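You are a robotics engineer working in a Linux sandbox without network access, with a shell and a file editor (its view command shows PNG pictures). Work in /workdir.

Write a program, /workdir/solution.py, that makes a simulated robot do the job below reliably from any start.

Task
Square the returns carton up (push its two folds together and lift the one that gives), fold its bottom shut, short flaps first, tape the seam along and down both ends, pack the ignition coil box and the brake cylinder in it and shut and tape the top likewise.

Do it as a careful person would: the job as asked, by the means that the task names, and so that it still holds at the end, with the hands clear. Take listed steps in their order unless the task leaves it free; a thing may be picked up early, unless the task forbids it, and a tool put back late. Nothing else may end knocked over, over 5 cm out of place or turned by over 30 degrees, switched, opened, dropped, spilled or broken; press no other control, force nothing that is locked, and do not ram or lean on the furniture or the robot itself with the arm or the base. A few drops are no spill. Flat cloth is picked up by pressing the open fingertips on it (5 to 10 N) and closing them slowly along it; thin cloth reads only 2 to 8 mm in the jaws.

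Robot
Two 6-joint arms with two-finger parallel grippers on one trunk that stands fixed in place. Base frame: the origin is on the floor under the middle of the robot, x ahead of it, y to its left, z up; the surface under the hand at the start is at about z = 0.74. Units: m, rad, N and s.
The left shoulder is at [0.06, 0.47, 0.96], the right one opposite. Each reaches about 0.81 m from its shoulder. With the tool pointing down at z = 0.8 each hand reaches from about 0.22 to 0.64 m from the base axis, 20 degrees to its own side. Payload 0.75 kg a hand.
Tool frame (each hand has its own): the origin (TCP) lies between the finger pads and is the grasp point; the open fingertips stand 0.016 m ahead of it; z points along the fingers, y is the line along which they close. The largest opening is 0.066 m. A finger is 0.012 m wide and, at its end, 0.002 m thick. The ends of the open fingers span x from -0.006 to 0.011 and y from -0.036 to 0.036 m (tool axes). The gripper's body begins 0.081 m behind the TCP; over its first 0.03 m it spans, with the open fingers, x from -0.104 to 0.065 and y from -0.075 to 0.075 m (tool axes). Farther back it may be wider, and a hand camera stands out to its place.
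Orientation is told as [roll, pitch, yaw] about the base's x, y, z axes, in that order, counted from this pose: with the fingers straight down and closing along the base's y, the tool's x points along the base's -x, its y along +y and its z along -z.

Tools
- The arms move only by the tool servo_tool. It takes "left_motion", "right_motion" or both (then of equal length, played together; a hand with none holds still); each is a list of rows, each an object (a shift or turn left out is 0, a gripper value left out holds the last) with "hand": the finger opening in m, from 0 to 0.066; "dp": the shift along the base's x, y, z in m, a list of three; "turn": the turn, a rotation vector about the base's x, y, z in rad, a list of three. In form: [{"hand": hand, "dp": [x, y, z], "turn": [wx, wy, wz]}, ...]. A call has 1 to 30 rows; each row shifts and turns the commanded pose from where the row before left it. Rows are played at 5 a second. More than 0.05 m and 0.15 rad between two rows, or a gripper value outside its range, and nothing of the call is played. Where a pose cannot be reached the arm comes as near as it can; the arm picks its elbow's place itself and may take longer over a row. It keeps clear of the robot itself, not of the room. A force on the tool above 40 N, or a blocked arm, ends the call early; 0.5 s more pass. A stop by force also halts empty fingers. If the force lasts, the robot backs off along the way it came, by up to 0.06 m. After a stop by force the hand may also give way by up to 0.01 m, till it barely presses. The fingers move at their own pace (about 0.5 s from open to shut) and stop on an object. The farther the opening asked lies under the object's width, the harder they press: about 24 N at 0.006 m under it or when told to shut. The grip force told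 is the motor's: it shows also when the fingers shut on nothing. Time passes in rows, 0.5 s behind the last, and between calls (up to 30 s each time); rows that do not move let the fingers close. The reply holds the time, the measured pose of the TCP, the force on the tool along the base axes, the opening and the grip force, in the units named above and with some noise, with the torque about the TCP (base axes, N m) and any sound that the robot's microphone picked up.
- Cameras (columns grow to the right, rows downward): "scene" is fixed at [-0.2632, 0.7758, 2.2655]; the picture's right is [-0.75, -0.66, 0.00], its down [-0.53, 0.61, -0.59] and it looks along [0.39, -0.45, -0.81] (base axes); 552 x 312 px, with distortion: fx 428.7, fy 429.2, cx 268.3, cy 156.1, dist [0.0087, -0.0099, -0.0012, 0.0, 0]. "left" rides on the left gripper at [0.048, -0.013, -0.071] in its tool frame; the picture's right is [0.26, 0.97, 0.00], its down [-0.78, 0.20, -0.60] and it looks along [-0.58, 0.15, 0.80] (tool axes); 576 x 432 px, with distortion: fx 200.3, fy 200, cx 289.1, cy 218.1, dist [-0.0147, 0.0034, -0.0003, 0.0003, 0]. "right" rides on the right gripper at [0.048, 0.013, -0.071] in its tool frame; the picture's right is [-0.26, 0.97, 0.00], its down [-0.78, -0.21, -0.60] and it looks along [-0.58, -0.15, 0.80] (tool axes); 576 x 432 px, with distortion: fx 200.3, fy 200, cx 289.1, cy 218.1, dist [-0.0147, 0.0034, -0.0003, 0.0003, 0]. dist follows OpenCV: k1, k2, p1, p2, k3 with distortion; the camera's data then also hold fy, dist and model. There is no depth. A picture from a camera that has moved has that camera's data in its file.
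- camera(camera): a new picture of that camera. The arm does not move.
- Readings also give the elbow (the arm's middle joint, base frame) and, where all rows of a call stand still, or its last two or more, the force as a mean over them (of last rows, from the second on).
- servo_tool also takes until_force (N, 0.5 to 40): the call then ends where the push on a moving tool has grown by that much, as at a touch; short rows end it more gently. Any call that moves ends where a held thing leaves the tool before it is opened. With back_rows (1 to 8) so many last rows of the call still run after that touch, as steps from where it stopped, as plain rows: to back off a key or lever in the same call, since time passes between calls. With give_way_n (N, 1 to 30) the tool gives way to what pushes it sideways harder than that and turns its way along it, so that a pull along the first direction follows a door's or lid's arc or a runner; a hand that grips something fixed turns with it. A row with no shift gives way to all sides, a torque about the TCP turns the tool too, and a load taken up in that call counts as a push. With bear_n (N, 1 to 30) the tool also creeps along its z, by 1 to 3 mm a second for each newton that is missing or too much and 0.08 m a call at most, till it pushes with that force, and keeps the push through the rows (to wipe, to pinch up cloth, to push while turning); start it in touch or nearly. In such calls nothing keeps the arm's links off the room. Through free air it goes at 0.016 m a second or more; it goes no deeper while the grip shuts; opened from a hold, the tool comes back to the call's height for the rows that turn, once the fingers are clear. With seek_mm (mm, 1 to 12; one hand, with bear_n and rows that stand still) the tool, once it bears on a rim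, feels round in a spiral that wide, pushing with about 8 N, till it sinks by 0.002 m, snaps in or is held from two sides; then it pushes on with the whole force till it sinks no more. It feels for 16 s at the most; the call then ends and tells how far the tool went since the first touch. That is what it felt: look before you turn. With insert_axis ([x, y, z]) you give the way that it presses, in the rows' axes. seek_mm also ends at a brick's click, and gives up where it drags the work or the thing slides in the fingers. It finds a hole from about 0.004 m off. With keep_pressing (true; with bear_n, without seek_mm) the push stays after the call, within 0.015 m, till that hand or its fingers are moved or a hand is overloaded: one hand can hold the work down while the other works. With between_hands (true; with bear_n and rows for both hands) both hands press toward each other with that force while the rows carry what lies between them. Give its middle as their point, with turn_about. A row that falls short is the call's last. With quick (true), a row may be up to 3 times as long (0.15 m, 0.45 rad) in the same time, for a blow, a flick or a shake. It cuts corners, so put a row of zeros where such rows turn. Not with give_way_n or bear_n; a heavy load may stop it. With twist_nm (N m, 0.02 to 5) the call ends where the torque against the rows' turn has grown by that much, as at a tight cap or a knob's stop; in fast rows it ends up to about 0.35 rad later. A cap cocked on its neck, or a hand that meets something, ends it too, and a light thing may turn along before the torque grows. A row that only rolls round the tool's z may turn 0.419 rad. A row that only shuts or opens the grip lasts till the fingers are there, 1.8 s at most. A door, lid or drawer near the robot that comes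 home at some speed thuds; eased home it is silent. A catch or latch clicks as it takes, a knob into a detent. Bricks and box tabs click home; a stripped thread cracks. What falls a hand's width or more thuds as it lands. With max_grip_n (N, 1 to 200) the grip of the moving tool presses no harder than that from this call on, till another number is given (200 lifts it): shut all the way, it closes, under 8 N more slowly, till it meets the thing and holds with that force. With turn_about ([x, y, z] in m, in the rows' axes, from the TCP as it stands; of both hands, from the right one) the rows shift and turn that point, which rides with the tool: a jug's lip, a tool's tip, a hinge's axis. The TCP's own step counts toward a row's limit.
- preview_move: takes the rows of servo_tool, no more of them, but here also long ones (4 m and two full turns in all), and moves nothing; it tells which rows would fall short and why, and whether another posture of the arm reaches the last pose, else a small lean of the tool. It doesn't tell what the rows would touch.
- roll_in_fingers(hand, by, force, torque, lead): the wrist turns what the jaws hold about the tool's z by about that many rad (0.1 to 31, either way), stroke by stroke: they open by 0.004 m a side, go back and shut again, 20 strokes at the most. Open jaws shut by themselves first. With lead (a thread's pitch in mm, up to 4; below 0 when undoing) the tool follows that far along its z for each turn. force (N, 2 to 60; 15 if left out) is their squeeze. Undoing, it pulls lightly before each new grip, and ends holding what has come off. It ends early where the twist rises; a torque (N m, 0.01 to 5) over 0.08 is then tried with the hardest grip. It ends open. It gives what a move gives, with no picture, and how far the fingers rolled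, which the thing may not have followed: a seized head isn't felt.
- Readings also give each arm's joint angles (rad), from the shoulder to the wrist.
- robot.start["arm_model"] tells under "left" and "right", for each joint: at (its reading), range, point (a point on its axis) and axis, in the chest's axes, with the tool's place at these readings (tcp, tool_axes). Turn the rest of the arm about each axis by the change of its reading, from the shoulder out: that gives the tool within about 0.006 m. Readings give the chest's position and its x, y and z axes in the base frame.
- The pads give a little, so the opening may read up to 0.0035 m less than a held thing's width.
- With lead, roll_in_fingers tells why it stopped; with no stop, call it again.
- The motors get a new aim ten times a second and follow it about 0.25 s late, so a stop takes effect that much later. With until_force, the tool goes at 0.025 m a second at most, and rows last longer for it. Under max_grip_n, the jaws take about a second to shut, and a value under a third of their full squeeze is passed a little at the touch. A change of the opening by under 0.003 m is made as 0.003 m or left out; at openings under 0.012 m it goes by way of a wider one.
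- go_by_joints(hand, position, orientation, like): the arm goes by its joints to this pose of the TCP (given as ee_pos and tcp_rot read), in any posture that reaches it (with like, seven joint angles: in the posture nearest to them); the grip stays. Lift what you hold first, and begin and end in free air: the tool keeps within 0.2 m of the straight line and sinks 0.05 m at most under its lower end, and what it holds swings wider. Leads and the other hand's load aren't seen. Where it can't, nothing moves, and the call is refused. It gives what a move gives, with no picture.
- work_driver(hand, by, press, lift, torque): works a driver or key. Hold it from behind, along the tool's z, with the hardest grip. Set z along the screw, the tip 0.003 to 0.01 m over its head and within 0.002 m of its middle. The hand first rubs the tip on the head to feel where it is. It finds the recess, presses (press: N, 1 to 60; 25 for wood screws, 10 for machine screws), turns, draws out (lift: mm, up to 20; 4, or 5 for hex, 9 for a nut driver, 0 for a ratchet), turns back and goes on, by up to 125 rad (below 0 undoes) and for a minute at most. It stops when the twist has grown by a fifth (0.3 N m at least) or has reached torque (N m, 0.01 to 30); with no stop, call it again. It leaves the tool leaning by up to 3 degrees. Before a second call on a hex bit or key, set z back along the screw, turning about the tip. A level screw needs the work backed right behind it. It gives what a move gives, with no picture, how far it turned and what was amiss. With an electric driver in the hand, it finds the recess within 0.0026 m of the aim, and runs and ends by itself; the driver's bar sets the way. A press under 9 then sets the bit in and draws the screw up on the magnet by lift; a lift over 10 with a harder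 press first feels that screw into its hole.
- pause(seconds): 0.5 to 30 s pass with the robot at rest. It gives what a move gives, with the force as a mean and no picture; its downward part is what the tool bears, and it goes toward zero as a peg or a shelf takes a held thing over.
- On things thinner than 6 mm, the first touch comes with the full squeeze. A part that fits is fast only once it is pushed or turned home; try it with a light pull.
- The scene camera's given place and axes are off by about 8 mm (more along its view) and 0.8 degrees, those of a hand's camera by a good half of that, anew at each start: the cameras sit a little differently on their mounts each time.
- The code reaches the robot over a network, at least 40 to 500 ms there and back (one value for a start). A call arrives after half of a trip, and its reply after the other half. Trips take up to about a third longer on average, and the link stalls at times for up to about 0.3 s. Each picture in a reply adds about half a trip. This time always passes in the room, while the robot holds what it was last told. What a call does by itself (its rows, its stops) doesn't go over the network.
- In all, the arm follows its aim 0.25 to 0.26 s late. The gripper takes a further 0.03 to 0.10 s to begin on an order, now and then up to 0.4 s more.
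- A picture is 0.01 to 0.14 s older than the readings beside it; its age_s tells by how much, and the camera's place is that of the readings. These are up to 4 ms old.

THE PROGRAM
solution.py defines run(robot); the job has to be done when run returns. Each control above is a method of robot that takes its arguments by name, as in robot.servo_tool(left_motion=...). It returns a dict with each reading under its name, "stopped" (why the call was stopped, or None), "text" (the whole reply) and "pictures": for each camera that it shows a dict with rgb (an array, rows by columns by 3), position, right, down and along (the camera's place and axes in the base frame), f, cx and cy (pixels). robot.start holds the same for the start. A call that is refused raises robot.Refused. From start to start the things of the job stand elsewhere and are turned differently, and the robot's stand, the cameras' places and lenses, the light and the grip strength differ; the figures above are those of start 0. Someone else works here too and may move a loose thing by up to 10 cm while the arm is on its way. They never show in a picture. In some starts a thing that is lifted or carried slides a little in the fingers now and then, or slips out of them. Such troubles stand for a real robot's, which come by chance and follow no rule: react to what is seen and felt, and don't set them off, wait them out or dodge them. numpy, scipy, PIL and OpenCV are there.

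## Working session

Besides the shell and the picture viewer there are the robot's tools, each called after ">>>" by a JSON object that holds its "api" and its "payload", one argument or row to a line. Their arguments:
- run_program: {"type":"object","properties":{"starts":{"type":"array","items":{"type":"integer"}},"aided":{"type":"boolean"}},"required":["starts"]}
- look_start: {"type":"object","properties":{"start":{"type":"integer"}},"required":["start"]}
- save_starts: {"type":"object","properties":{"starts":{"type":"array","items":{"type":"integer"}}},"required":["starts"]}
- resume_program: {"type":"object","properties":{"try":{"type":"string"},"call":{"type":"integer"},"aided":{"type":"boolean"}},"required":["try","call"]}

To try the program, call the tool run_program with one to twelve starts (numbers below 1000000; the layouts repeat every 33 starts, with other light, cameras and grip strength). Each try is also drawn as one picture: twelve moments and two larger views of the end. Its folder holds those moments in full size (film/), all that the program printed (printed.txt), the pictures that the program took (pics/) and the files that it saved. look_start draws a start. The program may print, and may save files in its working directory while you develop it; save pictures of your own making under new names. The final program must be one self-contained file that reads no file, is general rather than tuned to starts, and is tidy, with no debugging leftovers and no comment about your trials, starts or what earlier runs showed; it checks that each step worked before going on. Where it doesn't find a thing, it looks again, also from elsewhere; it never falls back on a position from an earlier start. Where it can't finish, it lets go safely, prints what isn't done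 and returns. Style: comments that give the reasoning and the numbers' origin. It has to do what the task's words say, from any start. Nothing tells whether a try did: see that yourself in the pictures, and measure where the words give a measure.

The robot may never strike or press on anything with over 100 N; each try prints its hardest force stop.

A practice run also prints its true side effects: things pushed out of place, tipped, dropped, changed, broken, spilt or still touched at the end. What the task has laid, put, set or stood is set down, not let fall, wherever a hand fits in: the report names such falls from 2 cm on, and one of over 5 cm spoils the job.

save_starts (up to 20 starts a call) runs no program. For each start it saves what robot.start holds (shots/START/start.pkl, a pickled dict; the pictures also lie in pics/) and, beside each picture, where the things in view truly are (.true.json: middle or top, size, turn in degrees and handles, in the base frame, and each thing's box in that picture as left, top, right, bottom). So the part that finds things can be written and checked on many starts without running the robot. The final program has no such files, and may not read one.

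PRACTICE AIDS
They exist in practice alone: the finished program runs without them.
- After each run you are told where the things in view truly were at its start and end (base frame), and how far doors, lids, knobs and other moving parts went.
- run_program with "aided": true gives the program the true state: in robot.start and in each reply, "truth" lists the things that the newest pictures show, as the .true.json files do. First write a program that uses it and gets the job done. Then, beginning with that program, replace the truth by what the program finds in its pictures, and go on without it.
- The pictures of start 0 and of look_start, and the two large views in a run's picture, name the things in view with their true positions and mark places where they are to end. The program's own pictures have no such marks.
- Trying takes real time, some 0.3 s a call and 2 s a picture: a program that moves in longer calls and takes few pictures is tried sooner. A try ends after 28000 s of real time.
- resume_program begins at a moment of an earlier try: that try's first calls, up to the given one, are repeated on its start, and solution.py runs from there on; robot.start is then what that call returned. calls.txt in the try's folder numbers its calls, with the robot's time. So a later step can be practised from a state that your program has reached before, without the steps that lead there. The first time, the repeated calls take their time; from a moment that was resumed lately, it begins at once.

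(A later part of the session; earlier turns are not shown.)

```bash
cd /workdir; sed -n 860,1290p solution.py
```

```text
# Middles and spans (x, y, yaw) of the table beside the carton, within the arms' reach.
PARTS_AREA, GUN_AREA = (V(.52, .25, 0), (.28, .23, 90)), (V(.48, -.66, 0), (.23, .2, 60))


class Workplace(Hands):
    """Knows what stands around, finds clear ways through it, and takes pictures."""

    def __init__(self, robot):
        super().__init__(robot)
        self.carton, self.table, self.gun_place, self.casts = None, None, None, {}
        self.views = []  # in which the carton was last seen
        self.gun = Thing('tape gun', GUN, GUN_RESTS[0])
        self.coil, self.brake = Thing('ignition coil box', COIL_BOX), Thing('brake cylinder', BRAKE_CYLINDER)
        self.load = {h: np.zeros((0, 4)) for h in SIDE}  # balls that fill what a hand holds, in the tool's axes
        # Boxes by name. Till it is seen, the leaflet is taken to stand as near as leaves room for the flat carton.
        self.things = leaflet_boxes((.45, -.15, 0), .4)

    def room(self, carton=True):
        boxes = [TABLE_TOP, *DECK, *self.things.values()]
        return stack(boxes + (list(zip(*self.carton.boards())) if carton and self.carton else []))

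    def beside(self, thing):
        """The boxes that a hand has to keep clear of when it goes down to this thing."""
        boards = [box for box in zip(*self.carton.boards()) if box[0][2] > TABLE + .02 or not self.carton.standing]
        return [*DECK, *boards, *(box for name, box in self.things.items()
                                  if name != thing.name and not self.in_carton(box[0]))]

    def balls(self, h, q, width=None):
        middles, radii = self.arm[h].balls(q, self.width(h) if width is None else width)
        p, R = self.arm[h].true(q)
        return np.vstack([middles, p + self.load[h][:, :3] @ R.T]), np.r_[radii, self.load[h][:, 3]]

    def gap(self, h, q, width, room):
        middles, radii = self.arm[h].balls(q, width)
        return (box_distance(middles, room).min(1) - radii).min()

    def clearance(self, h, width=None, carton=True):
        """A function that tells how far the arm at joint angles q is from the room and from the other arm."""
        other = LEFT if h == RIGHT else RIGHT
        room, (others, sizes) = self.room(carton), self.balls(other, self.joints(other))

        def gap(q):
            middles, radii = self.balls(h, q, width)
            apart = (norm(middles[:, None] - others, axis=2) - sizes).min(1) - .01
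            return (np.minimum(box_distance(middles, room).min(1), apart) - radii).min()
        return gap

    def travel(self, h, pose, width=None, margin=.025):
        """Goes to the pose by the joints, by way of up to two raised poses if the direct way is not clear."""
        arm, gap = self.arm[h], self.clearance(h, None if width is None else max(width, self.width(h)))
        start, goal = self.q[h], arm.joints(pose)
        if goal is None:
            raise Trouble(f'the {h} hand cannot reach {np.round(pose[0], 2)}')
        ends = [(arm.true(q)[0], gap(q)) for q in (start, goal)]

        def clear(a, b):  # near an end the way may be as tight as the end itself
            return all(gap(q) > min(margin, *(g - .003 + .2 * norm(arm.true(q)[0] - p) for p, g in ends))
                       for q in self.sweep(h, a, b))

        def raised(pose):
            poses = [shifted(backed(pose, back), Z * up + Y * SIDE[h] * out)
                     for back, up, out in itertools.product((0, .06), (0, .06, .13, .22), (0, .12))]
            return [q for q in map(arm.joints, poses[1:] + [PARK[h]])
                    if q is not None and gap(q) > margin and arm.strain(q, self.burden[h][0][2]) < 1.34]

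        ways = [[start, goal]]
        if not clear(start, goal):
            firsts = [start] + [q for q in raised(self.aim[h]) if clear(start, q)]
            lasts = [goal] + [q for q in raised(pose) if clear(q, goal)]
            park = arm.joints(PARK[h])
            ways = [[start, a, *c, b, goal] for a in firsts for b in lasts for c in ([], [park])]
            ways.sort(key=lambda way: norm(np.diff(way, axis=0) * V(2, 2, 2, 1, 1, .5), axis=1).sum())
        for way in ways:
            if all(clear(a, b) for a, b in zip(way[1:-2], way[2:-1])):
                path = [q for a, b in zip(way, way[1:]) if a is not b for q in self.sweep(h, a, b)]
                return self.play({h: [arm.true(q) for q in path + [goal]]},
                                 grip=None if width is None else {h: width}, free=True)
        raise Trouble(f'no clear way for the {h} hand to {np.round(pose[0], 2)}')

    def park(self, *hands):
        for h in hands:
            if norm(self.aim[h][0] - PARK[h][0]) > .01:
                self.travel(h, PARK[h], 0)

    def let_go(self, h):
        self.holding.discard(h)
        self.load[h], self.nose[h], self.burden[h] = np.zeros((0, 4)), Z * TIP, (0 * Z, 0 * Z)

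    def retreat(self):
        """After a mishap: takes the pushes off and draws the hands back and up, as far as they can go."""
        for h in SIDE:
            with contextlib.suppress(Trouble):
                self.to({h: self.pose(h)}, .01, push={h: 0 * Z})
                self.hold([h], 8 if h in self.holding else 1)  # jaws that have lost their load take a second to shut
            if self.width(h) < .012:
                self.let_go(h)
        for h in SIDE:
            for back, up in ((0, .12), (0, .06)) if h in self.holding else ((.03, .1), (.07, .04), (.04, 0)):
                with contextlib.suppress(Trouble):
                    self.to({h: shifted(backed(self.aim[h], back), Z * up)}, .015, free=True)
                    break
        for h in [h for h in SIDE if h not in self.holding]:
            with contextlib.suppress(Trouble):
                self.park(h)

    def hiding(self, camera, loads=True):
        """Boxes that hold the parts of the arms that the camera may see."""
        boxes, finger = [], [(.008, (.011, .005, .01)), (-.01, (.017, .009, .01)), (-.03, (.025, .013, .011)),
                             (-.06, (.03, .016, .02))]
        for h, arm in self.arm.items():
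            q, (p, R), spare = self.joints(h), self.pose(h), .001 if h == camera else .008
            parts = [((0, s * (self.width(h) / 2 + half[1] - .003), z), half) for s in (1, -1) for z, half in finger]
            parts += [(ball[:3], [.85 * ball[3]] * 3) for ball in self.load[h] if loads]
            if h != camera:
                parts += [((0, 0, -.096), (.024, .077, .017)), ((-.02, 0, -.15), (.085, .035, .075))]
                _, _, elbow, wrist = arm.links(q)
                boxes += [((a + b) / 2, frame(b - a, V(.1, .2, 1)), V(.05, .05, norm(b - a) / 2 + .04))
                          for a, b in ((elbow, wrist), (arm.shoulder, elbow))]
            boxes += [(p + R @ V(*middle), R, V(*half) + spare) for middle, half in parts]
        return boxes

    def picture(self, camera):
        view = View(self.call('camera', camera=camera)['pictures'][camera], self.casts.get(camera))
        view.hidden, self.casts[camera] = self.hiding(camera), view.cast
        if camera in SIDE:
            view.hand, view.q = camera, self.joints(camera)
            p, R = self.arm[camera].told(view.q)
            view.mount = R.T @ (view.pose[0] - p), R.T @ view.pose[1]
            view.pose = self.arm[camera].camera(view.q, view.mount)
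        return view

    def viewpoints(self, h, target, distances, elevations, azimuths=range(0, 360, 30)):
        """Joint angles, clear of everything, that put the target in the half of the picture that the fingers
        leave free: that is 5 degrees off the tool's axis, seen from the camera."""
        gap, out = self.clearance(h, 0), []
        for distance, elevation, azimuth, roll in itertools.product(distances, elevations, azimuths, range(0, 360, 40)):
            R = frame(-heading(azimuth, elevation), heading(azimuth + 90, 0)) @ about(Z, roll) @ about(Y, 5)
            q = self.arm[h].joints((target + distance * heading(azimuth, elevation) - R @ V(.048, 0, -.071), R))
            if q is not None and ((EASY[0] < q) & (q < EASY[1])).all() and gap(q) > .04:
                out.append(q)
        return out

    def look(self, h, target, azimuth, elevation, distance):
        """A picture from about this direction."""
        if h in self.holding:
            raise Trouble(f'the {h} hand is not free')
        choice = self.viewpoints(h, target, (distance, distance + .08), (elevation - 10, elevation, elevation + 12),
                                 azimuth + V(-50, -25, 0, 25, 50))
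        choice = choice or self.viewpoints(h, target, (distance, distance + .15), (35, 50, 65))
        wish = target + distance * heading(azimuth, elevation)

        def cost(q):
            p, R = self.arm[h].true(q)
            return 10 * norm(p + R @ V(.048, 0, -.071) - wish) + .3 * norm(q - self.q[h]) + abs(R[2, 1])

        for q in sorted(choice, key=cost)[:4]:
            with contextlib.suppress(Trouble):
                self.travel(h, self.arm[h].true(q), 0)
                return self.picture(h)
        raise Trouble(f'the {h} hand cannot look at {np.round(target, 2)}')

    def locate(self, thing, views, near, span, **options):
        others = [*DECK, *self.things.values(), *zip(*self.carton.boards())]
        return thing.locate(views, near, span, self.table, others, **options)

    def find(self, h, thing, near, span, distance, **options):
        """Two pictures from above, and more from other sides while those do not show the thing."""
        self.things.pop(thing.name, None)
        views, toward = [], np.degrees(math.atan2(*(self.arm[h].shoulder[:2] - near[:2])[::-1]))
        for azimuths in ((-45, 45), (-100, 100)):
            views += [self.look(h, thing.box(near)[0], toward + azimuth, 62, distance) for azimuth in azimuths]
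            quality = self.locate(thing, views, near, span, **options)
            if quality > .4:
                self.things[thing.name] = thing.box()
                return True
        if quality < .15:  # else it is worth a closer look
            thing.spot = None
        return False

    def see_thing(self, h, thing, areas, **options):
        """Measures it from near by: where it was last seen, however it is turned now, else wherever it shows in one
        of the areas."""
        for area in [None, *areas]:
            if area:
                self.find(h, thing, *area, .42, **options)
            if thing.spot is not None and self.find(h, thing, thing.spot, (.1, .1, areas[0][1][2]), .26, **options):
                return
        raise Trouble(f'the {thing.name} is not found')

    def still_there(self, h, thing):
        """A last look from just above it, as someone may have moved it meanwhile."""
        others = [box for name, box in self.things.items() if name != thing.name]
        view = self.picture(h)
        gains = Match([view], thing.colours, 2, others).covered(placed(thing.pose(), thing.solids))
        quality = gains.sum() / (abs(gains).sum() + 50)
        if quality < .3 and abs(gains).sum() > 100:
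            raise Trouble(f'the {thing.name} has been moved')

    def find_flat_carton(self, lean):
        """Looks from above in three ways, with the arms out of the fixed camera's way."""
        self.park(*SIDE)
        views = [self.picture('scene'), self.picture(LEFT)]
        for place, pitch in ((V(.3, -.17, 1.13), 0), (V(.33, -.2, 1.13), -22)):
            self.travel(RIGHT, (place, about(X, lean) @ about(Y, pitch) @ DOWN))
            views.append(self.picture(RIGHT))
        self.carton = Carton(.38, -.2, 0)
        self.carton.search(Match(views, [cardboard], 4, DECK), (.2, .25, 40))

    def calibrate(self):
        """Finds each arm's errors from ten pictures of the flat carton, taken in postures as unlike as can be.
        That brings the hands from 2 to 6 degrees off to within about 2 mm. Gives the pictures."""
        views = []
        for h in (RIGHT, LEFT):
            choice = np.array(self.viewpoints(h, self.carton.pose()[0], (.27, .35, .46), (48, 62, 78)))
            choice, weights = choice[[self.arm[h].true(q)[0][2] > .9 for q in choice]], V(1.5, 1.5, 1.5, 1.5, 1.5, .7)
            chosen = [choice[norm(choice - self.q[h], axis=1).argmin()]]
            while len(chosen) < 10:
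                chosen.append(choice[norm((choice[:, None] - chosen) * weights, axis=2).min(1).argmax()])
            while chosen:
                q = chosen.pop(int(np.argmin(norm(chosen - self.q[h], axis=1))))
                self.travel(h, self.arm[h].true(q))
                views.append(self.picture(h))
            self.park(h)

        def scene(x):
            state, errors = self.carton.state.copy(), dict(zip(SIDE, x[3:].reshape(2, -1)))
            state[[0, 1, 3]] = x[:3]
            return self.carton.boards(state), [self.arm[v.hand].camera(v.q, v.mount, errors[v.hand]) for v in views]

        x, hits = track(views, scene, np.r_[self.carton.state[[0, 1, 3]], np.zeros(36)],
                        np.r_[.03, .03, 6, Arm.SPREAD, Arm.SPREAD], (36, 28, 20, 14, 8, 5, 3, 3))
        if sum(h.sum() < .5 * len(h) for h in hits) > 1:
            raise Trouble('the flat carton is not found')
        self.carton.state[[0, 1, 3]] = x[:3]
        for h, error in zip(SIDE, x[3:].reshape(2, -1)):
            self.arm[h].error = error
            self.aim[h] = self.arm[h].true(self.q[h])
        for view in views:
            view.pose = self.arm[view.hand].camera(view.q, view.mount)
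        return views

    def survey(self, views):
        """Maps the table, and finds the leaflet and where things lie that the hands must keep clear of."""
        views = views + [self.look(h, V(x, y, TABLE), azimuth, 58, .42) for h, x, y, azimuth in (
            (LEFT, .35, .25, 110), (LEFT, .5, .3, 200), (LEFT, .65, .2, 160), (RIGHT, .55, -.35, 215),
            (RIGHT, .45, -.65, 90), (RIGHT, .6, -.65, 170))]
        self.things = leaflet_boxes(TableMap(views).leaflet())
        self.table = TableMap(views, self.things.values())
        for thing in (self.gun, self.coil, self.brake):
            h, area = (RIGHT, GUN_AREA) if thing is self.gun else (LEFT, PARTS_AREA)
            quality = self.locate(thing, views, *area)
            if quality < .4 and not self.find(h, thing, *area, .42):
                raise Trouble(f'the {thing.name} is not found')
            self.things[thing.name] = thing.box()
        self.park(*SIDE)


# ---------------------------------------------------------------------------------------------- the carton's tube

def tip_at(origin, point, R):
    """The tool's pose with the end of its fingers at this point and these axes, both told in a thing's frame."""
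    p, F = origin
    return backed((p + F @ point, F @ R), TIP)


def end_holds(middle, yaw, turned=0, lean=0, out=0., up=Z):
    """Both hands' poses on the carton's end walls. Their cameras point away from 'up', which turns with it, but for
    10 degrees that keep the wrists off their stops."""
    origin = middle, about(Z, yaw) @ about(Y, turned)
    return {h: tip_at(origin, .022 * up + Y * side * (LONG / 2 + BOARD + out),
                      about(Y, 10) @ about(X, side * lean) @ frame(-Y * side, -up)) for h, side in SIDE.items()}


class Tube(Workplace):

    def see_carton(self, *options):
        """Keeps the option that best fits two pictures, or more from elsewhere if it does not fit well."""
        hands = [h for h in SIDE if h not in self.holding]
        target, views = self.carton.pose()[0] + Z * .04, []
        for turned, elevation, distance, span in ((50, 46, .34, (.05, .05, 0)), (95, 38, .36, (.1, .1, 20)),
                                                  (15, 65, .45, (.2, .2, 60))):
            ways = [(h, 180 - turned * SIDE[h]) for h in hands] + [(LEFT, 125 - turned)] * (len(hands) == 1)
            views += [self.look(h, target, azimuth, elevation, distance) for h, azimuth in ways]
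            match = Match(views, [cardboard], 4, [] if self.carton.standing else DECK)
            tried = copy.deepcopy(options or [self.carton])
            scores = [option.search(match, span) for option in tried]
            fits = [(*tried[i].fit(views), i) for i in np.argsort(scores)[-3:] if scores[i] >= max(scores) - 300]
            hits, misses, i = max(fits, key=lambda fit: fit[0] - fit[1])
            best = tried[i]
            if hits > max(40, 1.5 * misses):
                self.carton, self.views = best, views
                self.park(*hands)
                return best
        raise Trouble('the carton is not found')

    def stands_at(self, spot, within):
        """A degree of yaw counts as 2 mm."""
        return norm((self.carton.state[[0, 1, 3]] - spot) * V(1, 1, .002)) < within

    def in_carton(self, spot):
        p, R = self.carton.pose()
        return self.carton.standing and (abs((spot[:2] - p[:2]) @ R[:2, :2]) < V(SHORT, LONG) / 2).all()

    def flat_spot(self):
        """Where to square the carton: 0.345 m ahead lets its flaps rise clear of the deck, and 0.175 m to the
        right leaves the left side of the table to the parts. It is shifted where the leaflet or the gun is near."""
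        room, plate = stack([PLATFORM, self.things['leaflet'], self.things[self.gun.name]]), self.things['plate']
        beside = stack([(*plate[:2], plate[2] + V(-.01, 0, .1)), self.things[self.gun.name]])
        border = V(*itertools.product((-.136, .136), np.linspace(-.205, .205, 11), [0]))
        rising = V((-.136, -.205, .06), (-.136, .27, .06))  # the flaps' corners where they swing past the deck

        def score(spot):
            p, R = on_table(*spot)
            gaps = [box_distance(p + border @ R.T, beside).min(), box_distance(p + rising @ R.T, room).min()]
            for h, side in SIDE.items():
                q = self.arm[h].joints(tip_at((p, R), Y * side * .217, frame(heading(-90 * side, -50), -X)))
                gaps.append(-1 if q is None else self.gap(h, q, 0, room))
            return min(*gaps, .02) - norm((spot - V(.345, -.175, 0)) * V(.2, .05, .0003))

        spots = itertools.product((.335, .34, .345), np.arange(-.235, .01, .02), range(-12, 13, 2))
        return max(map(np.array, spots), key=score)

    def drag_way(self, h, y, goal):
        """The poses of open fingertips over the flat carton, this far from its middle, here and at the goal. They
        keep as near its centre line as the deck and the reach allow; None where they do not."""
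        gap = self.clearance(h, OPEN, carton=False)
        for ahead, lean in itertools.product((0, .04, -.04, .08, -.08), (0, 15)):
            way = []
            for spot in (self.carton.state[[0, 1, 3]], goal):
                point = chain(on_table(*spot), (V(ahead, y, .014), DOWN))[0]
                outward = unit((point - self.arm[h].shoulder) * V(1, 1, 0))
                way.append(backed((point, about(np.cross(outward, Z), lean) @ frame(-Z, -outward)), TIP))
            if all(self.arm[h].spare(pose) > .01 and gap(self.arm[h].joints(pose)) > .012
                   for pose in (*way, shifted(way[0], Z * .05))):
                return way

    def drag_flat(self, goal):
        """Slides the flat carton under the fingertips, which grip it better than the table does (0.55 times the
        load). Only two hands can turn it; where the left one does not reach, the right one brings it nearer."""
        ways = {h: self.drag_way(h, .16 * side, goal) for h, side in SIDE.items()}
        if None in ways.values():
            goal = np.r_[goal[:2], self.carton.state[3]]
            ways = {RIGHT: self.drag_way(RIGHT, 0, goal)}
        if None in ways.values():
            raise Trouble('the flat carton cannot be reached')
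        for h, (start, _) in ways.items():
            self.travel(h, shifted(start, Z * (.045 + SHORT * math.sin(rad(self.carton.state[4])))), OPEN)
        self.to({h: shifted(start, Z * .006) for h, (start, _) in ways.items()}, .008)
        self.touch(ways, reach=.02)
        self.press({h: 5 * unit(end[0] - start[0]) - 10 * Z for h, (start, end) in ways.items()})
        self.to({h: (V(*end[0][:2], self.aim[h][0][2]), end[1]) for h, (_, end) in ways.items()}, .01)
        self.press({h: -3 * Z for h in ways})
        self.by({h: Z * .1 for h in ways}, .015, free=True)
        self.carton.state[[0, 1, 3]] = goal

    def folds(self):
        """A frame on the table at the lying carton's left fold, and where in it the right fold is at an angle."""
        p, R = self.carton.pose()
        origin = V(*p[:2], TABLE) + R @ Y * (LONG + SHORT * math.cos(rad(self.carton.state[4]))) / 2, R
        return origin, lambda angle: V(0, -LONG - SHORT * math.cos(rad(angle)), BOARD + SHORT * math.sin(rad(angle)))

    def set_fold(self, origin, angle):
        self.carton.state[:2] = (origin[0] - origin[1] @ Y * (LONG + SHORT * math.cos(rad(angle))) / 2)[:2]
        self.carton.state[4] = angle

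    def fingertips_down(self, origin, places, slope=50):
        """Sets shut fingertips on the table just outside these places; gives their poses moved in to the places."""
        poses = {h: tip_at(origin, place, frame(heading(-90 * SIDE[h], -slope), -X)) for h, place in places.items()}
        out = {h: SIDE[h] * origin[1][:, 1] for h in places}
        for h in places:
            self.travel(h, shifted(poses[h], .012 * out[h] + .04 * Z), 0)
        self.to({h: shifted(poses[h], .008 * out[h] + .006 * Z) for h in places}, .006)
        self.touch(places)
        return {h: (V(*poses[h][0][:2], self.aim[h][0][2]), poses[h][1]) for h in places}

    def open_flat(self, height):
        """Pushes the two folds together and lifts the right one, which gives. The push has a lever of only
        3.5 mm on the creases, so it must go into the lower board on the left and the upper one on the right,
        whose edge lies at this height. It eases off from 22 N as the tube rises and the lever grows."""
        origin, fold = self.folds()
        R = origin[1]
        poses = self.fingertips_down(origin, {LEFT: Y * .003, RIGHT: Y * (fold(2)[1] - .003)})

        def lifted(angle):
            return shifted(poses[RIGHT], Z * height + R @ (fold(angle) - fold(2)))

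        self.to({LEFT: shifted(poses[LEFT], R @ V(0, .004, .001)), RIGHT: shifted(lifted(2), -.004 * R[:, 1])}, .003,
                free=True)
        self.settle([RIGHT])
        for angle, push in ((2, 3), (2, 10), (3, 22), (12, 22), (25, 13.2), (40, 6), (55, 4), (70, 3), (85, 3)):
            self.to({LEFT: poses[LEFT], RIGHT: lifted(angle)}, .006, push={h: -push * SIDE[h] * R[:, 1] for h in SIDE})
        self.hold([RIGHT], 20)
        self.through({RIGHT: [shifted(lifted(a), -.004 * Z) for a in (70, 55, 40, 28)]}, .008, push={RIGHT: 0 * Z})
        self.by({h: R @ V(0, .04 * SIDE[h], .01) for h in SIDE}, .01, free=True)
        self.by({h: Z * .08 for h in SIDE}, free=True)
        self.set_fold(origin, 25)

    def overfold(self):
        """The creases spring back by about 45 degrees, so the tube is folded on to its stop at 135. The right
        hand's open jaws straddle the right fold. Up to upright the lower fingertip pushes the wall. Then the left
        hand has to make way, and only the table's friction (0.55 times the load) bears the creases. So the upper
        fingertip presses on the top and drags it, while the lower one swings clear: together they would wedge."""
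        origin, fold = self.folds()
        R, start = origin[1], self.carton.state[4]

        def straddle(angle, back=0., up=0.):
            slope = np.interp(angle, (90, 96, 135), (45, 60, 82))
            middle = fold(angle) + V(0, .043, BOARD + up) - OPEN / 2 * heading(90, 90 - slope)
            return backed(tip_at(origin, middle, frame(heading(90, -slope), -X)), back)

        stop = self.fingertips_down(origin, {LEFT: Y * .005}, 44)[LEFT]
        self.to({LEFT: shifted(stop, Z * .001)}, .003)
        self.travel(RIGHT, straddle(start, .07), OPEN)
        self.to({RIGHT: straddle(start, .01)}, .01, free=True)
        self.through({RIGHT: [straddle(a, .002, .006) for a in np.linspace(start, 90, 7)]}, .008,
                     push={RIGHT: 4 * R[:, 1]})
        while self.arm[RIGHT].spare(straddle(135)) < .01 and origin[0][1] > .1:  # both hands slide it into reach
            origin = shifted(origin, -.02 * R[:, 1])
            self.by({h: -.02 * R[:, 1] for h in SIDE}, .005)
        self.to({RIGHT: straddle(90)}, .002, push={RIGHT: 5 * R[:, 1] - 8 * Z})
        self.to({RIGHT: straddle(96)}, .004, push={RIGHT: 4 * R[:, 1] - 17 * Z})
        self.hold([RIGHT], 15)
        self.by({LEFT: R @ Y * .015}, .003)
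        away = [shifted(self.aim[LEFT], R @ V(0, y, z)) for y, z in ((.03, .03), (.13, .14))]
        self.through({LEFT: away}, .02, free=True)
        self.through({RIGHT: [straddle(a) for a in (105, 115, 125, 135)]}, .006, push={RIGHT: 3 * R[:, 1] - 14 * Z})
        self.hold([RIGHT], 25)
        self.through({RIGHT: [straddle(a) for a in (125, 115, 105, 97)]}, .006, push={RIGHT: -3 * Z})
        self.to({RIGHT: straddle(88, .01)}, .004, free=True)
        self.to({RIGHT: straddle(88, .08)}, .015, free=True)
        self.set_fold(origin, 88)
```

```bash
cd /workdir; sed -n 1290,1606p solution.py
```

```text
        self.set_fold(origin, 88)

    def carry(self, spot, angle=0):
        """Takes the carton between both hands by its end walls, turns it by the angle about its long axis (at 90
        the side that faces the robot goes up) and stands it on the spot. The left hand is open and the right one shut,
        since three points always bear where four may not; the left fingertips lie 66 mm apart, so their friction
        turns the carton. Near the table the hands lean, by less than the 15 degrees up to which the tips grip."""
        c = self.carton
        p, flip = c.pose()[0], abs(angle) == 180
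        new = Carton(*spot, True, c.state[4], *c.state[5:].reshape(2, 4)[::-1 if angle else 1])
        goal, hands = new.pose()[0], functools.partial(end_holds, up=-Z if flip else Z)

        def squeeze(yaw):
            return {h: -12 * side * heading(yaw + 90, 0) for h, side in SIDE.items()}

        yaw, high = c.state[3], TABLE + .2 if angle else p[2] + .006
        lean = (20, -12) if flip else (12, 0) if angle else (12, 12)
        for h, pose in hands(p + Z * .01, yaw, 0, lean[0], .04).items():
            self.travel(h, pose, OPEN * (h == LEFT))
        self.to(hands(p - Z * .005, yaw, 0, lean[0], .008), .01, free=True)
        self.to(hands(p, yaw, 0, lean[0]), .002, push=squeeze(yaw))
        if (self.lag(RIGHT) - self.lag(LEFT)) @ heading(yaw + 90, 0) > .018:
            raise Trouble('the carton is not between the hands')
        self.to(hands(V(*p[:2], high), yaw, 0, 0 if angle else 12), .012)
        for share in np.linspace(0, 1, 4)[1:]:
            now = yaw + share * (spot[2] - yaw)
            self.to(hands(V(*(p + share * (goal - p))[:2], high), now, share * angle, 0 if angle else 12), .015,
                    push=squeeze(now))
        self.to(hands(goal + Z * (.015 if angle else .005), spot[2], angle, lean[1]), .01)
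        self.to(hands(goal - Z * .004, spot[2], angle, lean[1]), .003)
        self.to(hands(goal, spot[2], angle, lean[1], .01), .003, free=True)
        self.to(hands(goal + Z * .02, spot[2], angle, lean[1], .05), .015, free=True)
        self.carton = new


# ---------------------------------------------------------------------------------------------- the flaps

END, EDGE = (LONG + BOARD) / 2, (SHORT + BOARD) / 2  # from the middle to the hinges of the short and long flaps


class Flaps(Tube):

    def top(self):
        """A frame in the middle of the standing carton's upper end, level with the long flaps' hinges."""
        p, R = self.carton.pose()
        return p + Z * HINGE[0], R

    def fold_pair(self, poses, normal, start, angles, wait):
        """Folds two flaps at once, so that the pushes cancel. poses(angle, radius) are the hands' on the flaps, and
        they push along normal(hand, angle). A hand that stays behind would slide to the hinge and lose its lever,
        so it then pushes harder. A crease keeps 0.6 of its angle once it has been held for some seconds."""
        for h, pose in poses(start, .08).items():
            self.travel(h, backed(pose, .06), 0)
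        self.to(poses(start), .012, free=True)
        force = dict.fromkeys(SIDE, 6.)
        for angle in angles:
            self.to(poses(angle), .006, push={h: force[h] * normal(h, angle) for h in SIDE})
            behind = {h: -self.lag(h) @ normal(h, angle) for h in SIDE}
            if max(behind.values()) > .016:  # a free flap leaves it 9 mm behind at most
                raise Trouble('a flap jams')
            force = {h: np.clip(force[h] + 400 * behind[h], 3, 15) for h in SIDE}
        self.hold(SIDE, 5 * wait)
        back = [poses(angle) for angle in np.linspace(angles[-1], .4 * angles[-1], 4)]
        self.through({h: [pair[h] for pair in back] for h in SIDE}, .008, free=True)
        self.to({h: backed(self.aim[h], .1) for h in SIDE}, .02, free=True)

    def fold_short_flaps(self):
        """Folded to 154 degrees, which upright fingers just allow, they stay flat by themselves. The grippers'
        bodies, 0.1 m behind the tips, pass between the long flaps with only 10 mm to spare, so a hand whose tip
        has slid sideways leans back toward the middle."""
        top = self.top()

        def poses(angle, radius=.05):
            point = V(0, END, HINGE[1] - HINGE[0]) + radius * heading(-90, 90 - angle) + .005 * heading(90, angle)
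            lean = np.interp(angle, (60, 130), (25, 0))
            slid = {h: np.clip(self.lag(h) @ top[1][:, 0], -.012, .012) for h in SIDE}
            axes = {h: frame(heading(-90 * side, lean - 90) + X * slid[h] / .1, -Y * side) for h, side in SIDE.items()}
            return {h: tip_at(top, point * V(1, side, 1), axes[h]) for h, side in SIDE.items()}

        self.fold_pair(poses, lambda h, angle: -top[1] @ heading(90 * SIDE[h], angle), -18,
                       (15, 45, 75, 105, 130, 145, 156), 8)
        self.carton = self.carton.but(short=92)

    def fold_long_flaps(self, sense=1):
        """Inward, or with sense -1 outward, which makes room for the gripper. The left hand takes the near flap and
        the right hand the far one, each leaning to its own side."""
        top, now = self.top(), self.carton.state[[9 + FAR, 9 + NEAR]]
        if sense > 0:
            start, angles = now.min() - 16, [a for a in (-15, -2, 10, 18, 26, 34, 42, 52, 64, 77, 90) if a > now.min()]
        else:
            start, angles = now.max() + 14, (-8, -20, -32, -45)

        def poses(angle, radius=.068):
            point = V(-EDGE, -.015, 0) + radius * heading(0, 90 - angle) + .005 * sense * heading(180, angle)
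            return {h: tip_at(top, point * V(side, side, 1), frame(heading(-90 * side, -48 if sense > 0 else -57), Z))
                    for h, side in SIDE.items()}

        self.fold_pair(poses, lambda h, angle: -sense * top[1] @ heading(90 + 90 * SIDE[h], angle), start, angles, 12)
        self.carton = self.carton.but(long=.6 * angles[-1])

    def on_seam(self, height):
        return tip_at(self.top(), V(0, .045, height), frame(heading(-90, -46), Z))

    def on_near_flap(self, height):
        return tip_at(self.top(), V(-.064, .05, height), frame(-heading(137, 49), -Z))

    def hold_flaps(self):
        """The left hand's open fingers come down on both long flaps and press them flat."""
        self.travel(LEFT, self.on_seam(.08), OPEN)
        self.to({LEFT: self.on_seam(.055)}, .01, free=True)
        self.to({LEFT: self.on_seam(.006)}, .005, push={LEFT: -14 * Z})
        self.carton = self.carton.but(long=90)

    def anchor(self):
        """The left hand presses on the near flap, out of the gun's way, so that the carton does not slide."""
        self.travel(LEFT, self.on_near_flap(.04), 0)
        self.to({LEFT: self.on_near_flap(.011)}, .008, free=True)
        self.to({LEFT: self.on_near_flap(.005)}, .001, push={LEFT: -20 * Z})


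# ---------------------------------------------------------------------------------------------- the tape gun

def held(grasp):
    """The gun's frame in the tool's axes. It pivots about the line of the jaws (0: along the fingers), may lie
    shifted along its x and z, and has about 6 degrees of swing either way between the fingers."""
    pivot, x, z, swing = grasp
    R = about(Y, pivot) @ frame(-X, Z) @ about(Z, swing)
    return -R @ V(x, 0, z), R


# Only with the gun pivoted this far does the arm reach both end walls.
PIVOT = 39

# Ways of the roller's middle: y and z from the middle of the top, the slope of the handle, the push in y and z, and
# the swing that this push gives the gun. The roller touches the top at z = 0.014 and the end walls at y = 0.136;
# tape sticks from about 5 N on. The push is taken off before each corner, or the roller would jump there.
TACK = [(-.075, .03, 72, 0, 0, 0), (-.075, .014, 72, 0, -9, 0), (-.11, .014, 72, -2, -9, 3), (-.143, .014, 72, 0, 0, 0),
        (-.141, -.012, 72, 0, 0, 0), (-.138, -.022, 72, 3, -3, 0)]
UP_LEFT_WALL = [(.136, -.04, 95, -6, 0, 8), (.136, -.022, 94, -6, 2, 8), (.136, -.005, 92, -6, 2, 8)]
HARDER, HIGHER = V(0, 0, 0, -1.2, 0, .8), V(0, .004, 0, 0, 0, 0)
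# The roller takes the left corner high, as the far flap's end may stand up by 19 mm there. The handle sinks on the
# way, since the blade would else meet the right edge and cut too soon. It rounds that edge widely, or the corner of
# the side plate, which sticks out as far as the roller, would catch on it.
ALONG_SEAM = [(.136, -.002, 88, -3, 2, 2), (.138, .02, 85, -2, 2, 2), (.128, .031, 80, -3, 1, 2),
              (.11, .027, 78, -3, 0, 2), (.11, .014, 78, -3, -9, 2), (.03, .014, 70, -3, -9, 3),
              (-.04, .014, 62, -3, -9, 5), (-.09, .014, 48, -3, -8, 6), (-.113, .014, 38, -3, -6, 6),
              (-.114, .015, 37, -2, -1, 1), (-.136, .018, 36, -1, 0, 0), (-.15, .008, 35, 0, 0, 0),
              (-.148, -.007, 35, 0, 0, 0)]
DOWN_RIGHT_WALL = [(-.137, -.007, 35, 5, 0, 0), (-.137, -.007, 35, 8, 0, -3), (-.137, -.007, 35, 10, 0, -6),
                   (-.137, -.03, 35, 10, -3, -6), (-.137, -.05, 35, 10, -3, -6)]


class Gun(Flaps):

    tilt = PIVOT + 9  # how far the hand leans to pivot the gun
    aside = 0  # how far beside the seam the strip is aimed
    twist = 0  # by how much the gun is rolled in the hand, if it was taken standing on edge

    def set_grasp(self, grasp):
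        """Notes the room that the gun takes up, the point that pushes, and its weight of 4.5 N."""
        self.grasp, (p, R) = grasp, held(grasp)
        balls = V((-.04, 0, 0, .022), (.05, 0, 0, .03), (*ROLL, .058), (.19, -.015, 0, .035), (*ROLLER, .028))
        self.load[RIGHT] = np.c_[p + balls[:, :3] @ R.T, balls[:, 3]]
        self.nose[RIGHT], self.burden[RIGHT] = p + R @ ROLLER, (4.5 * Z, p + R @ V(.11, .01, 0))

    def see_grasp(self):
        """Measures how the gun sits, in its hand's own picture and in one taken by the other hand."""
        def solids(grasp):
            return placed(chain(self.pose(RIGHT), held(grasp)), GUN)

        self.travel(RIGHT, self.gun_at(-.075, .12, 72))
        p, R = chain(self.pose(RIGHT), held(self.grasp))
        views = [self.picture(RIGHT), self.look(LEFT, p + R @ ROLL, 80, 35, .25)]
        views[0].hidden, views[1].hidden = [], self.hiding(LEFT, loads=False)
        match = Match(views, [red, orange], 2)
        grasp, _ = match.best(solids, self.grasp, V(6, .01, .006, 4), V(24, 0, 0, 0))
        if match.covered(solids(grasp)).mean() < .3:
            raise Trouble('the tape gun does not sit in the hand as it should')
        self.set_grasp(grasp * V(1, 1, 1, 0))

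    def see_gun(self):
        """A gun that has slipped out of the hand may lie anywhere, and may have knocked the carton."""
        fallen = self.gun.name not in self.things
        if fallen:
            self.see_carton()
        if fallen or self.gun_place is not None and not self.gun_is_home():
            self.gun.spot = None
        self.see_thing(RIGHT, self.gun, [(V(.5, y, 0), (.3, .45, 180)) for y in (-.65, -.4, -.15)], rests=GUN_RESTS)

    def gun_is_home(self):
        return self.gun.rest == GUN_RESTS[0] and (abs(self.gun.spot - self.gun_place) < V(.025, .025, 12)).all()

    def gun_grasp(self):
        """Takes the handle from behind and above, more steeply or askew if that is easier on the wrist or leaves more
        room. Gives the grasp, by how much the gun is rolled from the way it is held for taping, and the tool's pose."""
        arm, room, (_, rise, roll), choice = self.arm[RIGHT], stack(self.beside(self.gun)), self.gun.rest, []
        ways = (65, 0), (75, 0), (55, 0), (88, 0), (88, 9), (88, -9)
        for (pivot, askew), twist in itertools.product(ways, (90, -90) if roll % 180 else (0,)):
            side = 1 if roll == twist else -1
            grasp = V(-(pivot + rise) * side, .008, .008 * side, 0)
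            pose = chain(self.gun.pose(), chain((0 * Z, about(X, -twist)), inverse(held(grasp + V(0, 0, 0, askew)))))
            qs = [arm.joints(shifted(pose, Z * up)) for up in (0, .04, .08, .12)]
            if all(q is not None for q in qs) and (gap := min(self.gap(RIGHT, q, .05, room) for q in qs)) > .003:
                score = min(arm.spare(pose), gap, .018 if pivot < 80 else .006) - askew ** 2
                choice.append((score, grasp, twist, pose))
        return max(choice, key=lambda entry: entry[0])[1:] if choice else None

    def take_gun(self):
        """A gun that has fallen may lie so close to the carton that the carton has to go, or stand on edge."""
        self.park(LEFT)
        self.see_gun()
        if self.gun_place is None:
            self.gun_place = self.home_for_gun()
        found = self.gun_grasp()
        if not found:
            self.carry(self.middle_spot() + .08 * Y)
            raise Trouble('there is no room to take the tape gun')
        grasp, twist, pose = found
        thickness = .036 if twist else .022  # of the handle
        self.travel(RIGHT, shifted(pose, Z * .09), thickness + .028)
        self.to({RIGHT: shifted(pose, Z * .045)}, .015, free=True)
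        self.still_there(RIGHT, self.gun)
        self.to({RIGHT: shifted(pose, Z * .005)}, .01, free=True)
        self.to({RIGHT: pose}, .003, free=True)
        self.settle([RIGHT], .003)
        self.grip({RIGHT: 0}, 5)
        if not -.007 < self.width(RIGHT) - thickness < .005:
            self.grip({RIGHT: thickness + .028})
            raise Trouble('the tape gun is not between the fingers')
        self.holding.add(RIGHT)
        del self.things[self.gun.name]
        self.twist = twist
        self.set_grasp(V(-10, *grasp[1:]))
        self.by({RIGHT: Z * .12}, .012)
        if not self.gun_is_home():
            self.lift_out()

    def fetch_gun(self):
        """Does what is still to be done till the gun is in the hand and pivoted."""
        if RIGHT not in self.holding:
            self.take_gun()
        if self.twist:
            self.put_gun_back()
            raise Trouble('the tape gun stood on edge')
        if self.grasp[0] < PIVOT / 2:
            self.tilt_gun()

    def lift_out(self):
        """Goes on up till the gun hangs straight down, so that it can be taken out from between other things."""
        (p, R), shoulder = self.aim[RIGHT], self.arm[RIGHT].shoulder
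        out = (p - shoulder)[:2]
        upright = turn(np.cross(R[:, 2], -Z)) @ R
        self.to({RIGHT: (V(*shoulder[:2] + unit(out) * min(norm(out), .52), 1.02), upright)}, .012)
        self.grip({RIGHT: 0}, 6, max_grip_n=10)
        self.grip({RIGHT: 0}, max_grip_n=200)
        self.set_grasp(V(0, 0, 0, 0))
        self.travel(RIGHT, (V(.45, -.6, 1.06), DOWN))

    def hang_gun(self):
        """Leans the hand back, which undoes the pivoting."""
        self.through({RIGHT: [(V(.4, -.61, 1.08), about(Y, -lean) @ DOWN) for lean in (self.grasp[0], -20)]}, .012)
        self.set_grasp(V(10, 0, 0, 0))

    def tilt_gun(self):
        """The gun's weight pivots it in the jaws as the hand leans. In the full grip it would go by jerks and end
        21 to 49 degrees from straight down; eased to 10 N it ends 7 to 10 degrees from it."""
        def pose(angle):
            return V(.5, -.58, np.interp(angle, (25, 40, 70), (1.06, 1.08, 1.22))), about(Y, -angle) @ DOWN

        self.to({RIGHT: pose(20)}, .012)
        self.grip({RIGHT: 0}, max_grip_n=10)
        self.through({RIGHT: [pose(angle) for angle in np.linspace(20, self.tilt, 4)]}, .006)
        self.hold([RIGHT], 5)
        self.grip({RIGHT: 0}, max_grip_n=200)
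        self.set_grasp(V(PIVOT, 0, -.008, 0))
        self.gun_aside()

    def gun_aside(self):
        self.travel(RIGHT, (V(.45, -.55, 1.15), about(Y, -max(self.grasp[0], 30)) @ DOWN))

    def way_home(self, spot):
        """Poses that lay the gun down: its front is drawn back over the table, 2 cm for each cm that the hand sinks,
        so that it cannot jam. Only once it lies flatter than 45 degrees does the hand rise upright."""
        shift = np.clip(.52 - norm(spot[:2] - self.arm[RIGHT].shoulder[:2]), -.14, .04)
        places = [(shift + .1, .33, 55), (shift + .1, .275, 55), (shift - .06, .19, 55), (shift / 2 - .03, .115, 44),
                  (.004, .037, 25)]
        return [chain(on_table(*spot), (V(x, 0, z), about(Y, -lean) @ DOWN)) for x, z, lean in places]

    def home_for_gun(self):
        """Where it lies, but turned a little about its middle if it points straight away from the shoulder: laying
        it down there would take the wrist through straight."""
        def spare(spot):
            way = self.way_home(spot)
            poses = [between(a, b, share) for a, b in zip(way, way[1:]) for share in np.linspace(0, 1, 9)]
            return min(map(self.arm[RIGHT].spare, poses))

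        middle, yaws = self.gun.box()[0], self.gun.spot[2] + V(0, 5, -5, 10, -10, 14, -14)
        spots = [V(*(middle - self.gun.bounds[0][0] * heading(yaw, 0))[:2], yaw) for yaw in yaws]
        return max(spots, key=lambda spot: min(spare(spot), .017))

    def put_gun_back(self):
        """A gun that was taken on edge is tipped toward its side plate by 50 degrees, twice what overbalances it."""
        self.hang_gun()
        way = self.way_home(self.gun_place)
        self.through({RIGHT: way[:2]}, .012, free=True)
        self.through({RIGHT: way[2:]}, .008, push={RIGHT: 0 * Z})
        if norm(self.lag(RIGHT)) > .02:
            raise Trouble('the tape gun jams on the table')
        self.burden[RIGHT] = 0 * Z, 0 * Z
        self.settle([RIGHT], .003)
        tipped = about(heading(self.gun_place[2], 0), -50 * np.sign(self.twist))
        p, R = self.aim[RIGHT]
        self.to({RIGHT: (p + Z * (.004 if self.twist else -.008), tipped @ R)}, .008 if self.twist else .004)
        self.let_go(RIGHT)
        self.grip({RIGHT: OPEN if self.twist else .05}, 4)
        self.by({RIGHT: tipped @ Z * .09}, .015, free=True)
        self.gun.spot, self.gun.rest = self.gun_place, GUN_RESTS[0]
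```

```bash
cd /workdir; sed -n 1716,1932p solution.py
```

```text
WEIGHT = 4  # N, of either part
FLOOR = .006  # the carton's bottom is one or two boards thick


def above(way, height):
    """The pose on a way down (top, end) that is this high above its end."""
    return between(way[1], way[0], height / (way[0][0] - way[1][0])[2])


class Parts(Gun):

    def grasps(self, part):
        """Poses of the hand in the part's frame, each with a cost for being far from upright. A leaning hand stays a
        little higher, or its lower finger would catch the brake's foot."""
        height, depth, leans, *_ = HOLDS[part.name]
        grasps = []
        for half, tilt, lean in itertools.product((0, 180), (0, -15, 15, -30, 30, -45, 45, -58, 58), leans):
            middle = Z * height, about(Z, half) @ about(X, lean)
            pose = tip_at(middle, Z * (7e-5 * abs(lean) - depth), about(Y, tilt) @ DOWN)
            grasps.append((1e-4 * abs(tilt) + 3e-5 * lean ** 2, pose))
        return grasps

    def room_for(self, part, grasp, poses, room, slack=0):
        """How much room the hand and the part have at these poses of the hand; below 0 if one is out of reach. The
        part may brush other things by the slack."""
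        qs, body = [self.arm[LEFT].joints(pose) for pose in poses], outline_points(part.bounds)
        if any(q is None for q in qs):
            return -1
        points = np.vstack([p + body @ R.T for p, R in (chain(pose, inverse(grasp)) for pose in poses)])
        gaps = [self.gap(LEFT, q, HOLDS[part.name][3], room) for q in qs]
        return min(*gaps, box_distance(points, room).min() + slack)

    def strain(self, *poses):
        return max(self.arm[LEFT].strain(self.arm[LEFT].joints(pose), WEIGHT) for pose in poses)

    def way_down(self, part, spot, grasp, room):
        """The best straight way to this spot: how much room there is on it, a cost for stretch and strain, and its
        two ends; or None. Into the carton it begins above the flaps, which reach 0.19 m high."""
        arm, inside, ways = self.arm[LEFT], self.in_carton(spot), []
        end = shifted(chain(on_table(*spot), grasp), Z * FLOOR * inside)
        if (q := arm.joints(end)) is None or self.gap(LEFT, q, HOLDS[part.name][3], stack([TABLE_TOP])) < 0:
            return None
        for rise in [V(0, y, .215) for y in (0, .03, .06)] if inside else [.04 * Z - .05 * end[1][:, 2]]:
            poses = [shifted(end, shift) for shift in np.linspace(rise, 0 * Z, 7 if inside else 3)]
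            if (gap := self.room_for(part, grasp, poses, room, .01 * (spot is part.spot and not inside))) > .002:
                cost = .4 * max(.02 - arm.spare(poses[0]), 0) + .15 * max(self.strain(*poses) - 1.33, 0)
                ways.append((min(gap, .018), cost, poses[0], end))
        return max(ways, key=lambda way: way[0] - way[1], default=None)

    def way_up(self, part, grasp, way, room):
        """The way down, drawn toward the shoulder till the arm has the strength to lift the part; or None."""
        inward = unit((self.arm[LEFT].shoulder - way[1][0]) * V(1, 1, 0))
        for length in np.arange(0, .15, .02):
            drawn = [shifted(pose, length * inward) for pose in way]
            if length and self.room_for(part, grasp, drawn, room) < .002:
                return None
            if self.strain(*drawn) < (1.36 if length else 1.4):
                return drawn

    def plan(self, part, goals, later=()):
        """The ways down to the part, up with it and down to the best of the goals (cost, spot), all with one and the
        same grasp; or None. The last way also keeps clear of the boxes in later, so that the part can be fetched once
        they are there."""
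        now, then, picks = stack(self.beside(part)), stack([*self.beside(part), *later]), []
        for cost, grasp in self.grasps(part):
            pick = self.way_down(part, part.spot, grasp, now)
            if pick and (lift := self.way_up(part, grasp, pick[2:], now)):
                picks.append((pick[0], cost + pick[1], grasp, pick[2:], lift))
        best, found, goals = -1, None, sorted(goals, key=lambda goal: goal[0])
        for (price, spot), (gap, cost, grasp, pick, lift) in itertools.product(goals, picks):
            place = gap - cost - price > best and self.way_down(part, spot, grasp, then)
            if place and self.strain(*place[2:]) < 1.4:
                score = min(gap, place[0]) - cost - place[1] - price
                if score > best:
                    best, found = score, (grasp, pick, lift, place[2:], spot)
        return found

    def free_spots(self, part, keep_out):
        """Goals on the table, clear of the boxes in keep_out. Up to 0.53 m out an upright hand can take the part, and
        at y = 0.36 it is just out of the left hand's way."""
        others = stack([box for name, box in self.things.items() if name != part.name] + [PLATFORM])
        goals = []
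        for spot in itertools.product(np.arange(.26, .73, .02), np.arange(.08, .56, .02), range(0, 180, 30)):
            reach = norm(self.arm[LEFT].shoulder[:2] - spot[:2])
            if .28 < reach < .68:
                middle, axes, half = part.box(spot)
                points = outline_points((middle, axes, half))
                if (self.table.top[self.table.index(outline_points((middle, axes, half + .01)))].all()
                        and box_distance(points, keep_out).min() > 0 and box_distance(points, others).min() > .035):
                    goals.append((.1 * max(reach - .53, 0) + .02 * abs(spot[1] - .36), V(*spot)))
        return goals

    def take_part(self, part, way):
        """Goes down the last 4 cm in short legs, so that a finger that meets the part does not press hard on it."""
        *_, opening, width, force = HOLDS[part.name]
        self.park(RIGHT)
        self.travel(LEFT, way[0], opening)
        for height in np.linspace(.04, 0, 6):
            self.to({LEFT: above(way, height)}, .008, free=True)
            if height == .04:
                self.still_there(LEFT, part)
            elif self.lag(LEFT)[2] > .002 + .006 * self.strain(way[1]):  # the shoulder's friction grows with its load
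                raise Trouble(f'a finger has met the {part.name}')
        for higher in (.003, 0):
            self.grip({LEFT: 0}, 8, max_grip_n=force)
            self.hold([LEFT], 1, max_grip_n=force)
            if not higher or self.width(LEFT) < width + .001:
                break
            self.grip({LEFT: opening}, max_grip_n=200)  # a finger has caught the brake's foot
            self.to({LEFT: backed(way[1], higher)}, free=True)
        if abs(self.width(LEFT) - width) > .008:
            self.grip({LEFT: opening}, max_grip_n=200)
            self.to({LEFT: way[0]}, .015, free=True)
            raise Trouble(f'the {part.name} is not between the fingers')

    def move_part(self, part, grasp, pick, lift, place, spot):
        """Carries out a plan."""
        self.take_part(part, pick)
        (p, R), (middle, _, half) = inverse(grasp), part.bounds
        self.load[LEFT] = V(*[(*p + R @ (middle + X * x * half[0]), norm(half[1:])) for x in (-.6, 0, .6)])
        self.holding.add(LEFT)
        self.way_back = lift
        del self.things[part.name]
        self.by({LEFT: lift[1][0] - pick[1][0]}, .008)
        self.burden[LEFT] = WEIGHT * Z, p + R @ middle
        self.to({LEFT: lift[0]}, .012, free=True)
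        if self.in_carton(spot):
            self.carry_low(spot)
        self.set_down(place)
        part.spot = spot

    def carry_low(self, spot):
        """Goes toward the spot without rising, as far as there is room, so that the part is never high up near the
        table's edge."""
        arm, gap, (p, R) = self.arm[LEFT], self.clearance(LEFT), self.aim[LEFT]

        def clear(pose):
            return arm.spare(pose) > .015 and gap(arm.joints(pose)) > .035 and self.strain(pose) < 1.34

        way = [(p + share * V(*spot[:2] - p[:2], 0), R) for share in np.arange(.1, 1, .05)]
        if way := list(itertools.takewhile(clear, way)):
            self.to({LEFT: way[-1]}, .025, free=True)

    def set_down(self, way):
        self.travel(LEFT, way[0])
        self.to({LEFT: above(way, .02)}, .012, free=True)
        self.to({LEFT: shifted(way[1], Z * .014)}, .004, free=True)
        self.release(.03)
        closing = way[1][1][:, 1]  # the fingers first rise in their own plane, or one would drag the part along
        self.through({LEFT: [shifted(self.aim[LEFT], .035 * (Z - closing * closing[2])), way[0]]}, .015, free=True)

    def release(self, reach):
        """Lowers the part till it bears, which may be early if it has slid in the fingers. Where no touch is felt
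        within reach, it has been sliding back up in them."""
        if self.lag(LEFT)[2] < .008:
            self.settle([LEFT])
            with contextlib.suppress(Trouble):
                self.touch([LEFT], reach=reach)
        self.let_go(LEFT)
        self.grip({LEFT: min(OPEN, self.width(LEFT) + .012)}, 4, max_grip_n=200)

    def retreat(self):
        """A part that is still in the hand goes back to where it was taken, or else straight down."""
        super().retreat()
        with contextlib.suppress(Trouble):
            if LEFT in self.holding:
                self.set_down(self.way_back)
        with contextlib.suppress(Trouble):
            if LEFT in self.holding:
                self.release(self.aim[LEFT][0][2] - TABLE - .02)
                self.by({LEFT: Z * .06}, .015, free=True)

    def way_to_rake(self, part):
        """Far out the hand can take the part only by pointing along it, so one that lies crosswise is raked nearer.
        Gives the pose that hooks the slanted fingers over its far upper edge, and the pull; or None."""
        (p, R), arm = part.pose(), self.arm[LEFT]
        outward = unit((p - arm.shoulder) * V(1, 1, 0))
        along, across = (R[:, i] * np.sign(R[:, i] @ outward) for i in (0, 1))
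        edge = p + np.array([along, across, Z]).T @ FAR_EDGE[part.name]
        room, body = stack(self.beside(part)), outline_points((*part.box()[:2], part.bounds[2] * V(1, 1, .5)))
        pulls = [*itertools.product((.12, .08, .05), (0, 10, -10, 20, -20, 30, -30)), (.05, 45), (.05, -45)]
        for (length, askew), slope in itertools.product(pulls, range(50, 25, -5)):
            ahead = about(Z, askew) @ across
            axes = frame(ahead - Z * math.tan(rad(slope)), Z)
            hook, shifts = (edge + axes @ V(.008, 0, .003), axes), np.linspace(0 * Z, -length * ahead, 7)
            if (ahead @ outward > .4 and all(arm.spare(shifted(hook, shift)) > .006 for shift in shifts)
                    and all(self.gap(LEFT, arm.joints(shifted(hook, shift)), 0, room) > 0 for shift in shifts)
                    and all(box_distance(body + shift, room).min() > 0 for shift in shifts[1:])
                    and self.table.top[self.table.index(p + shifts[-1])]):
                return hook, shifts[-1]

    def rake(self, part, hook, pull):
        """The fingers press on the part, so that it slides and does not tip."""
        ahead = -unit(pull)
        self.park(RIGHT)
        self.travel(LEFT, shifted(hook, Z * .04 - .04 * ahead), 0)
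        self.still_there(LEFT, part)
        self.to({LEFT: shifted(hook, Z * .015)}, .008, free=True)
        self.to({LEFT: hook}, .003, push={LEFT: -6 * Z - 2 * ahead})
        self.by({LEFT: pull}, .006)
        self.by({LEFT: .01 * ahead + .05 * Z}, .01, free=True)
        part.spot = part.spot + V(*pull[:2], 0)

    def move_aside(self, part, keep_out, later=()):
        """Moves or rakes the part to a better place. If the other one lies close by and in the way, that goes first."""
        other = self.coil if part is self.brake else self.brake
        for thing in (part, other):
            if plan := self.plan(thing, self.free_spots(thing, stack(keep_out)), later):
                return self.move_part(thing, *plan)
            if way := self.way_to_rake(thing):
                return self.rake(thing, *way)
            near = other.spot is not None and norm((other.spot - part.spot)[:2]) < .2
            if thing is other or not near or self.in_carton(other.spot):
                raise Trouble(f'the {part.name} is out of reach')
            self.see_thing(LEFT, other, [PARTS_AREA])
            keep_out = [*keep_out, (*part.pose(), V(.09, .09, .1))]
```

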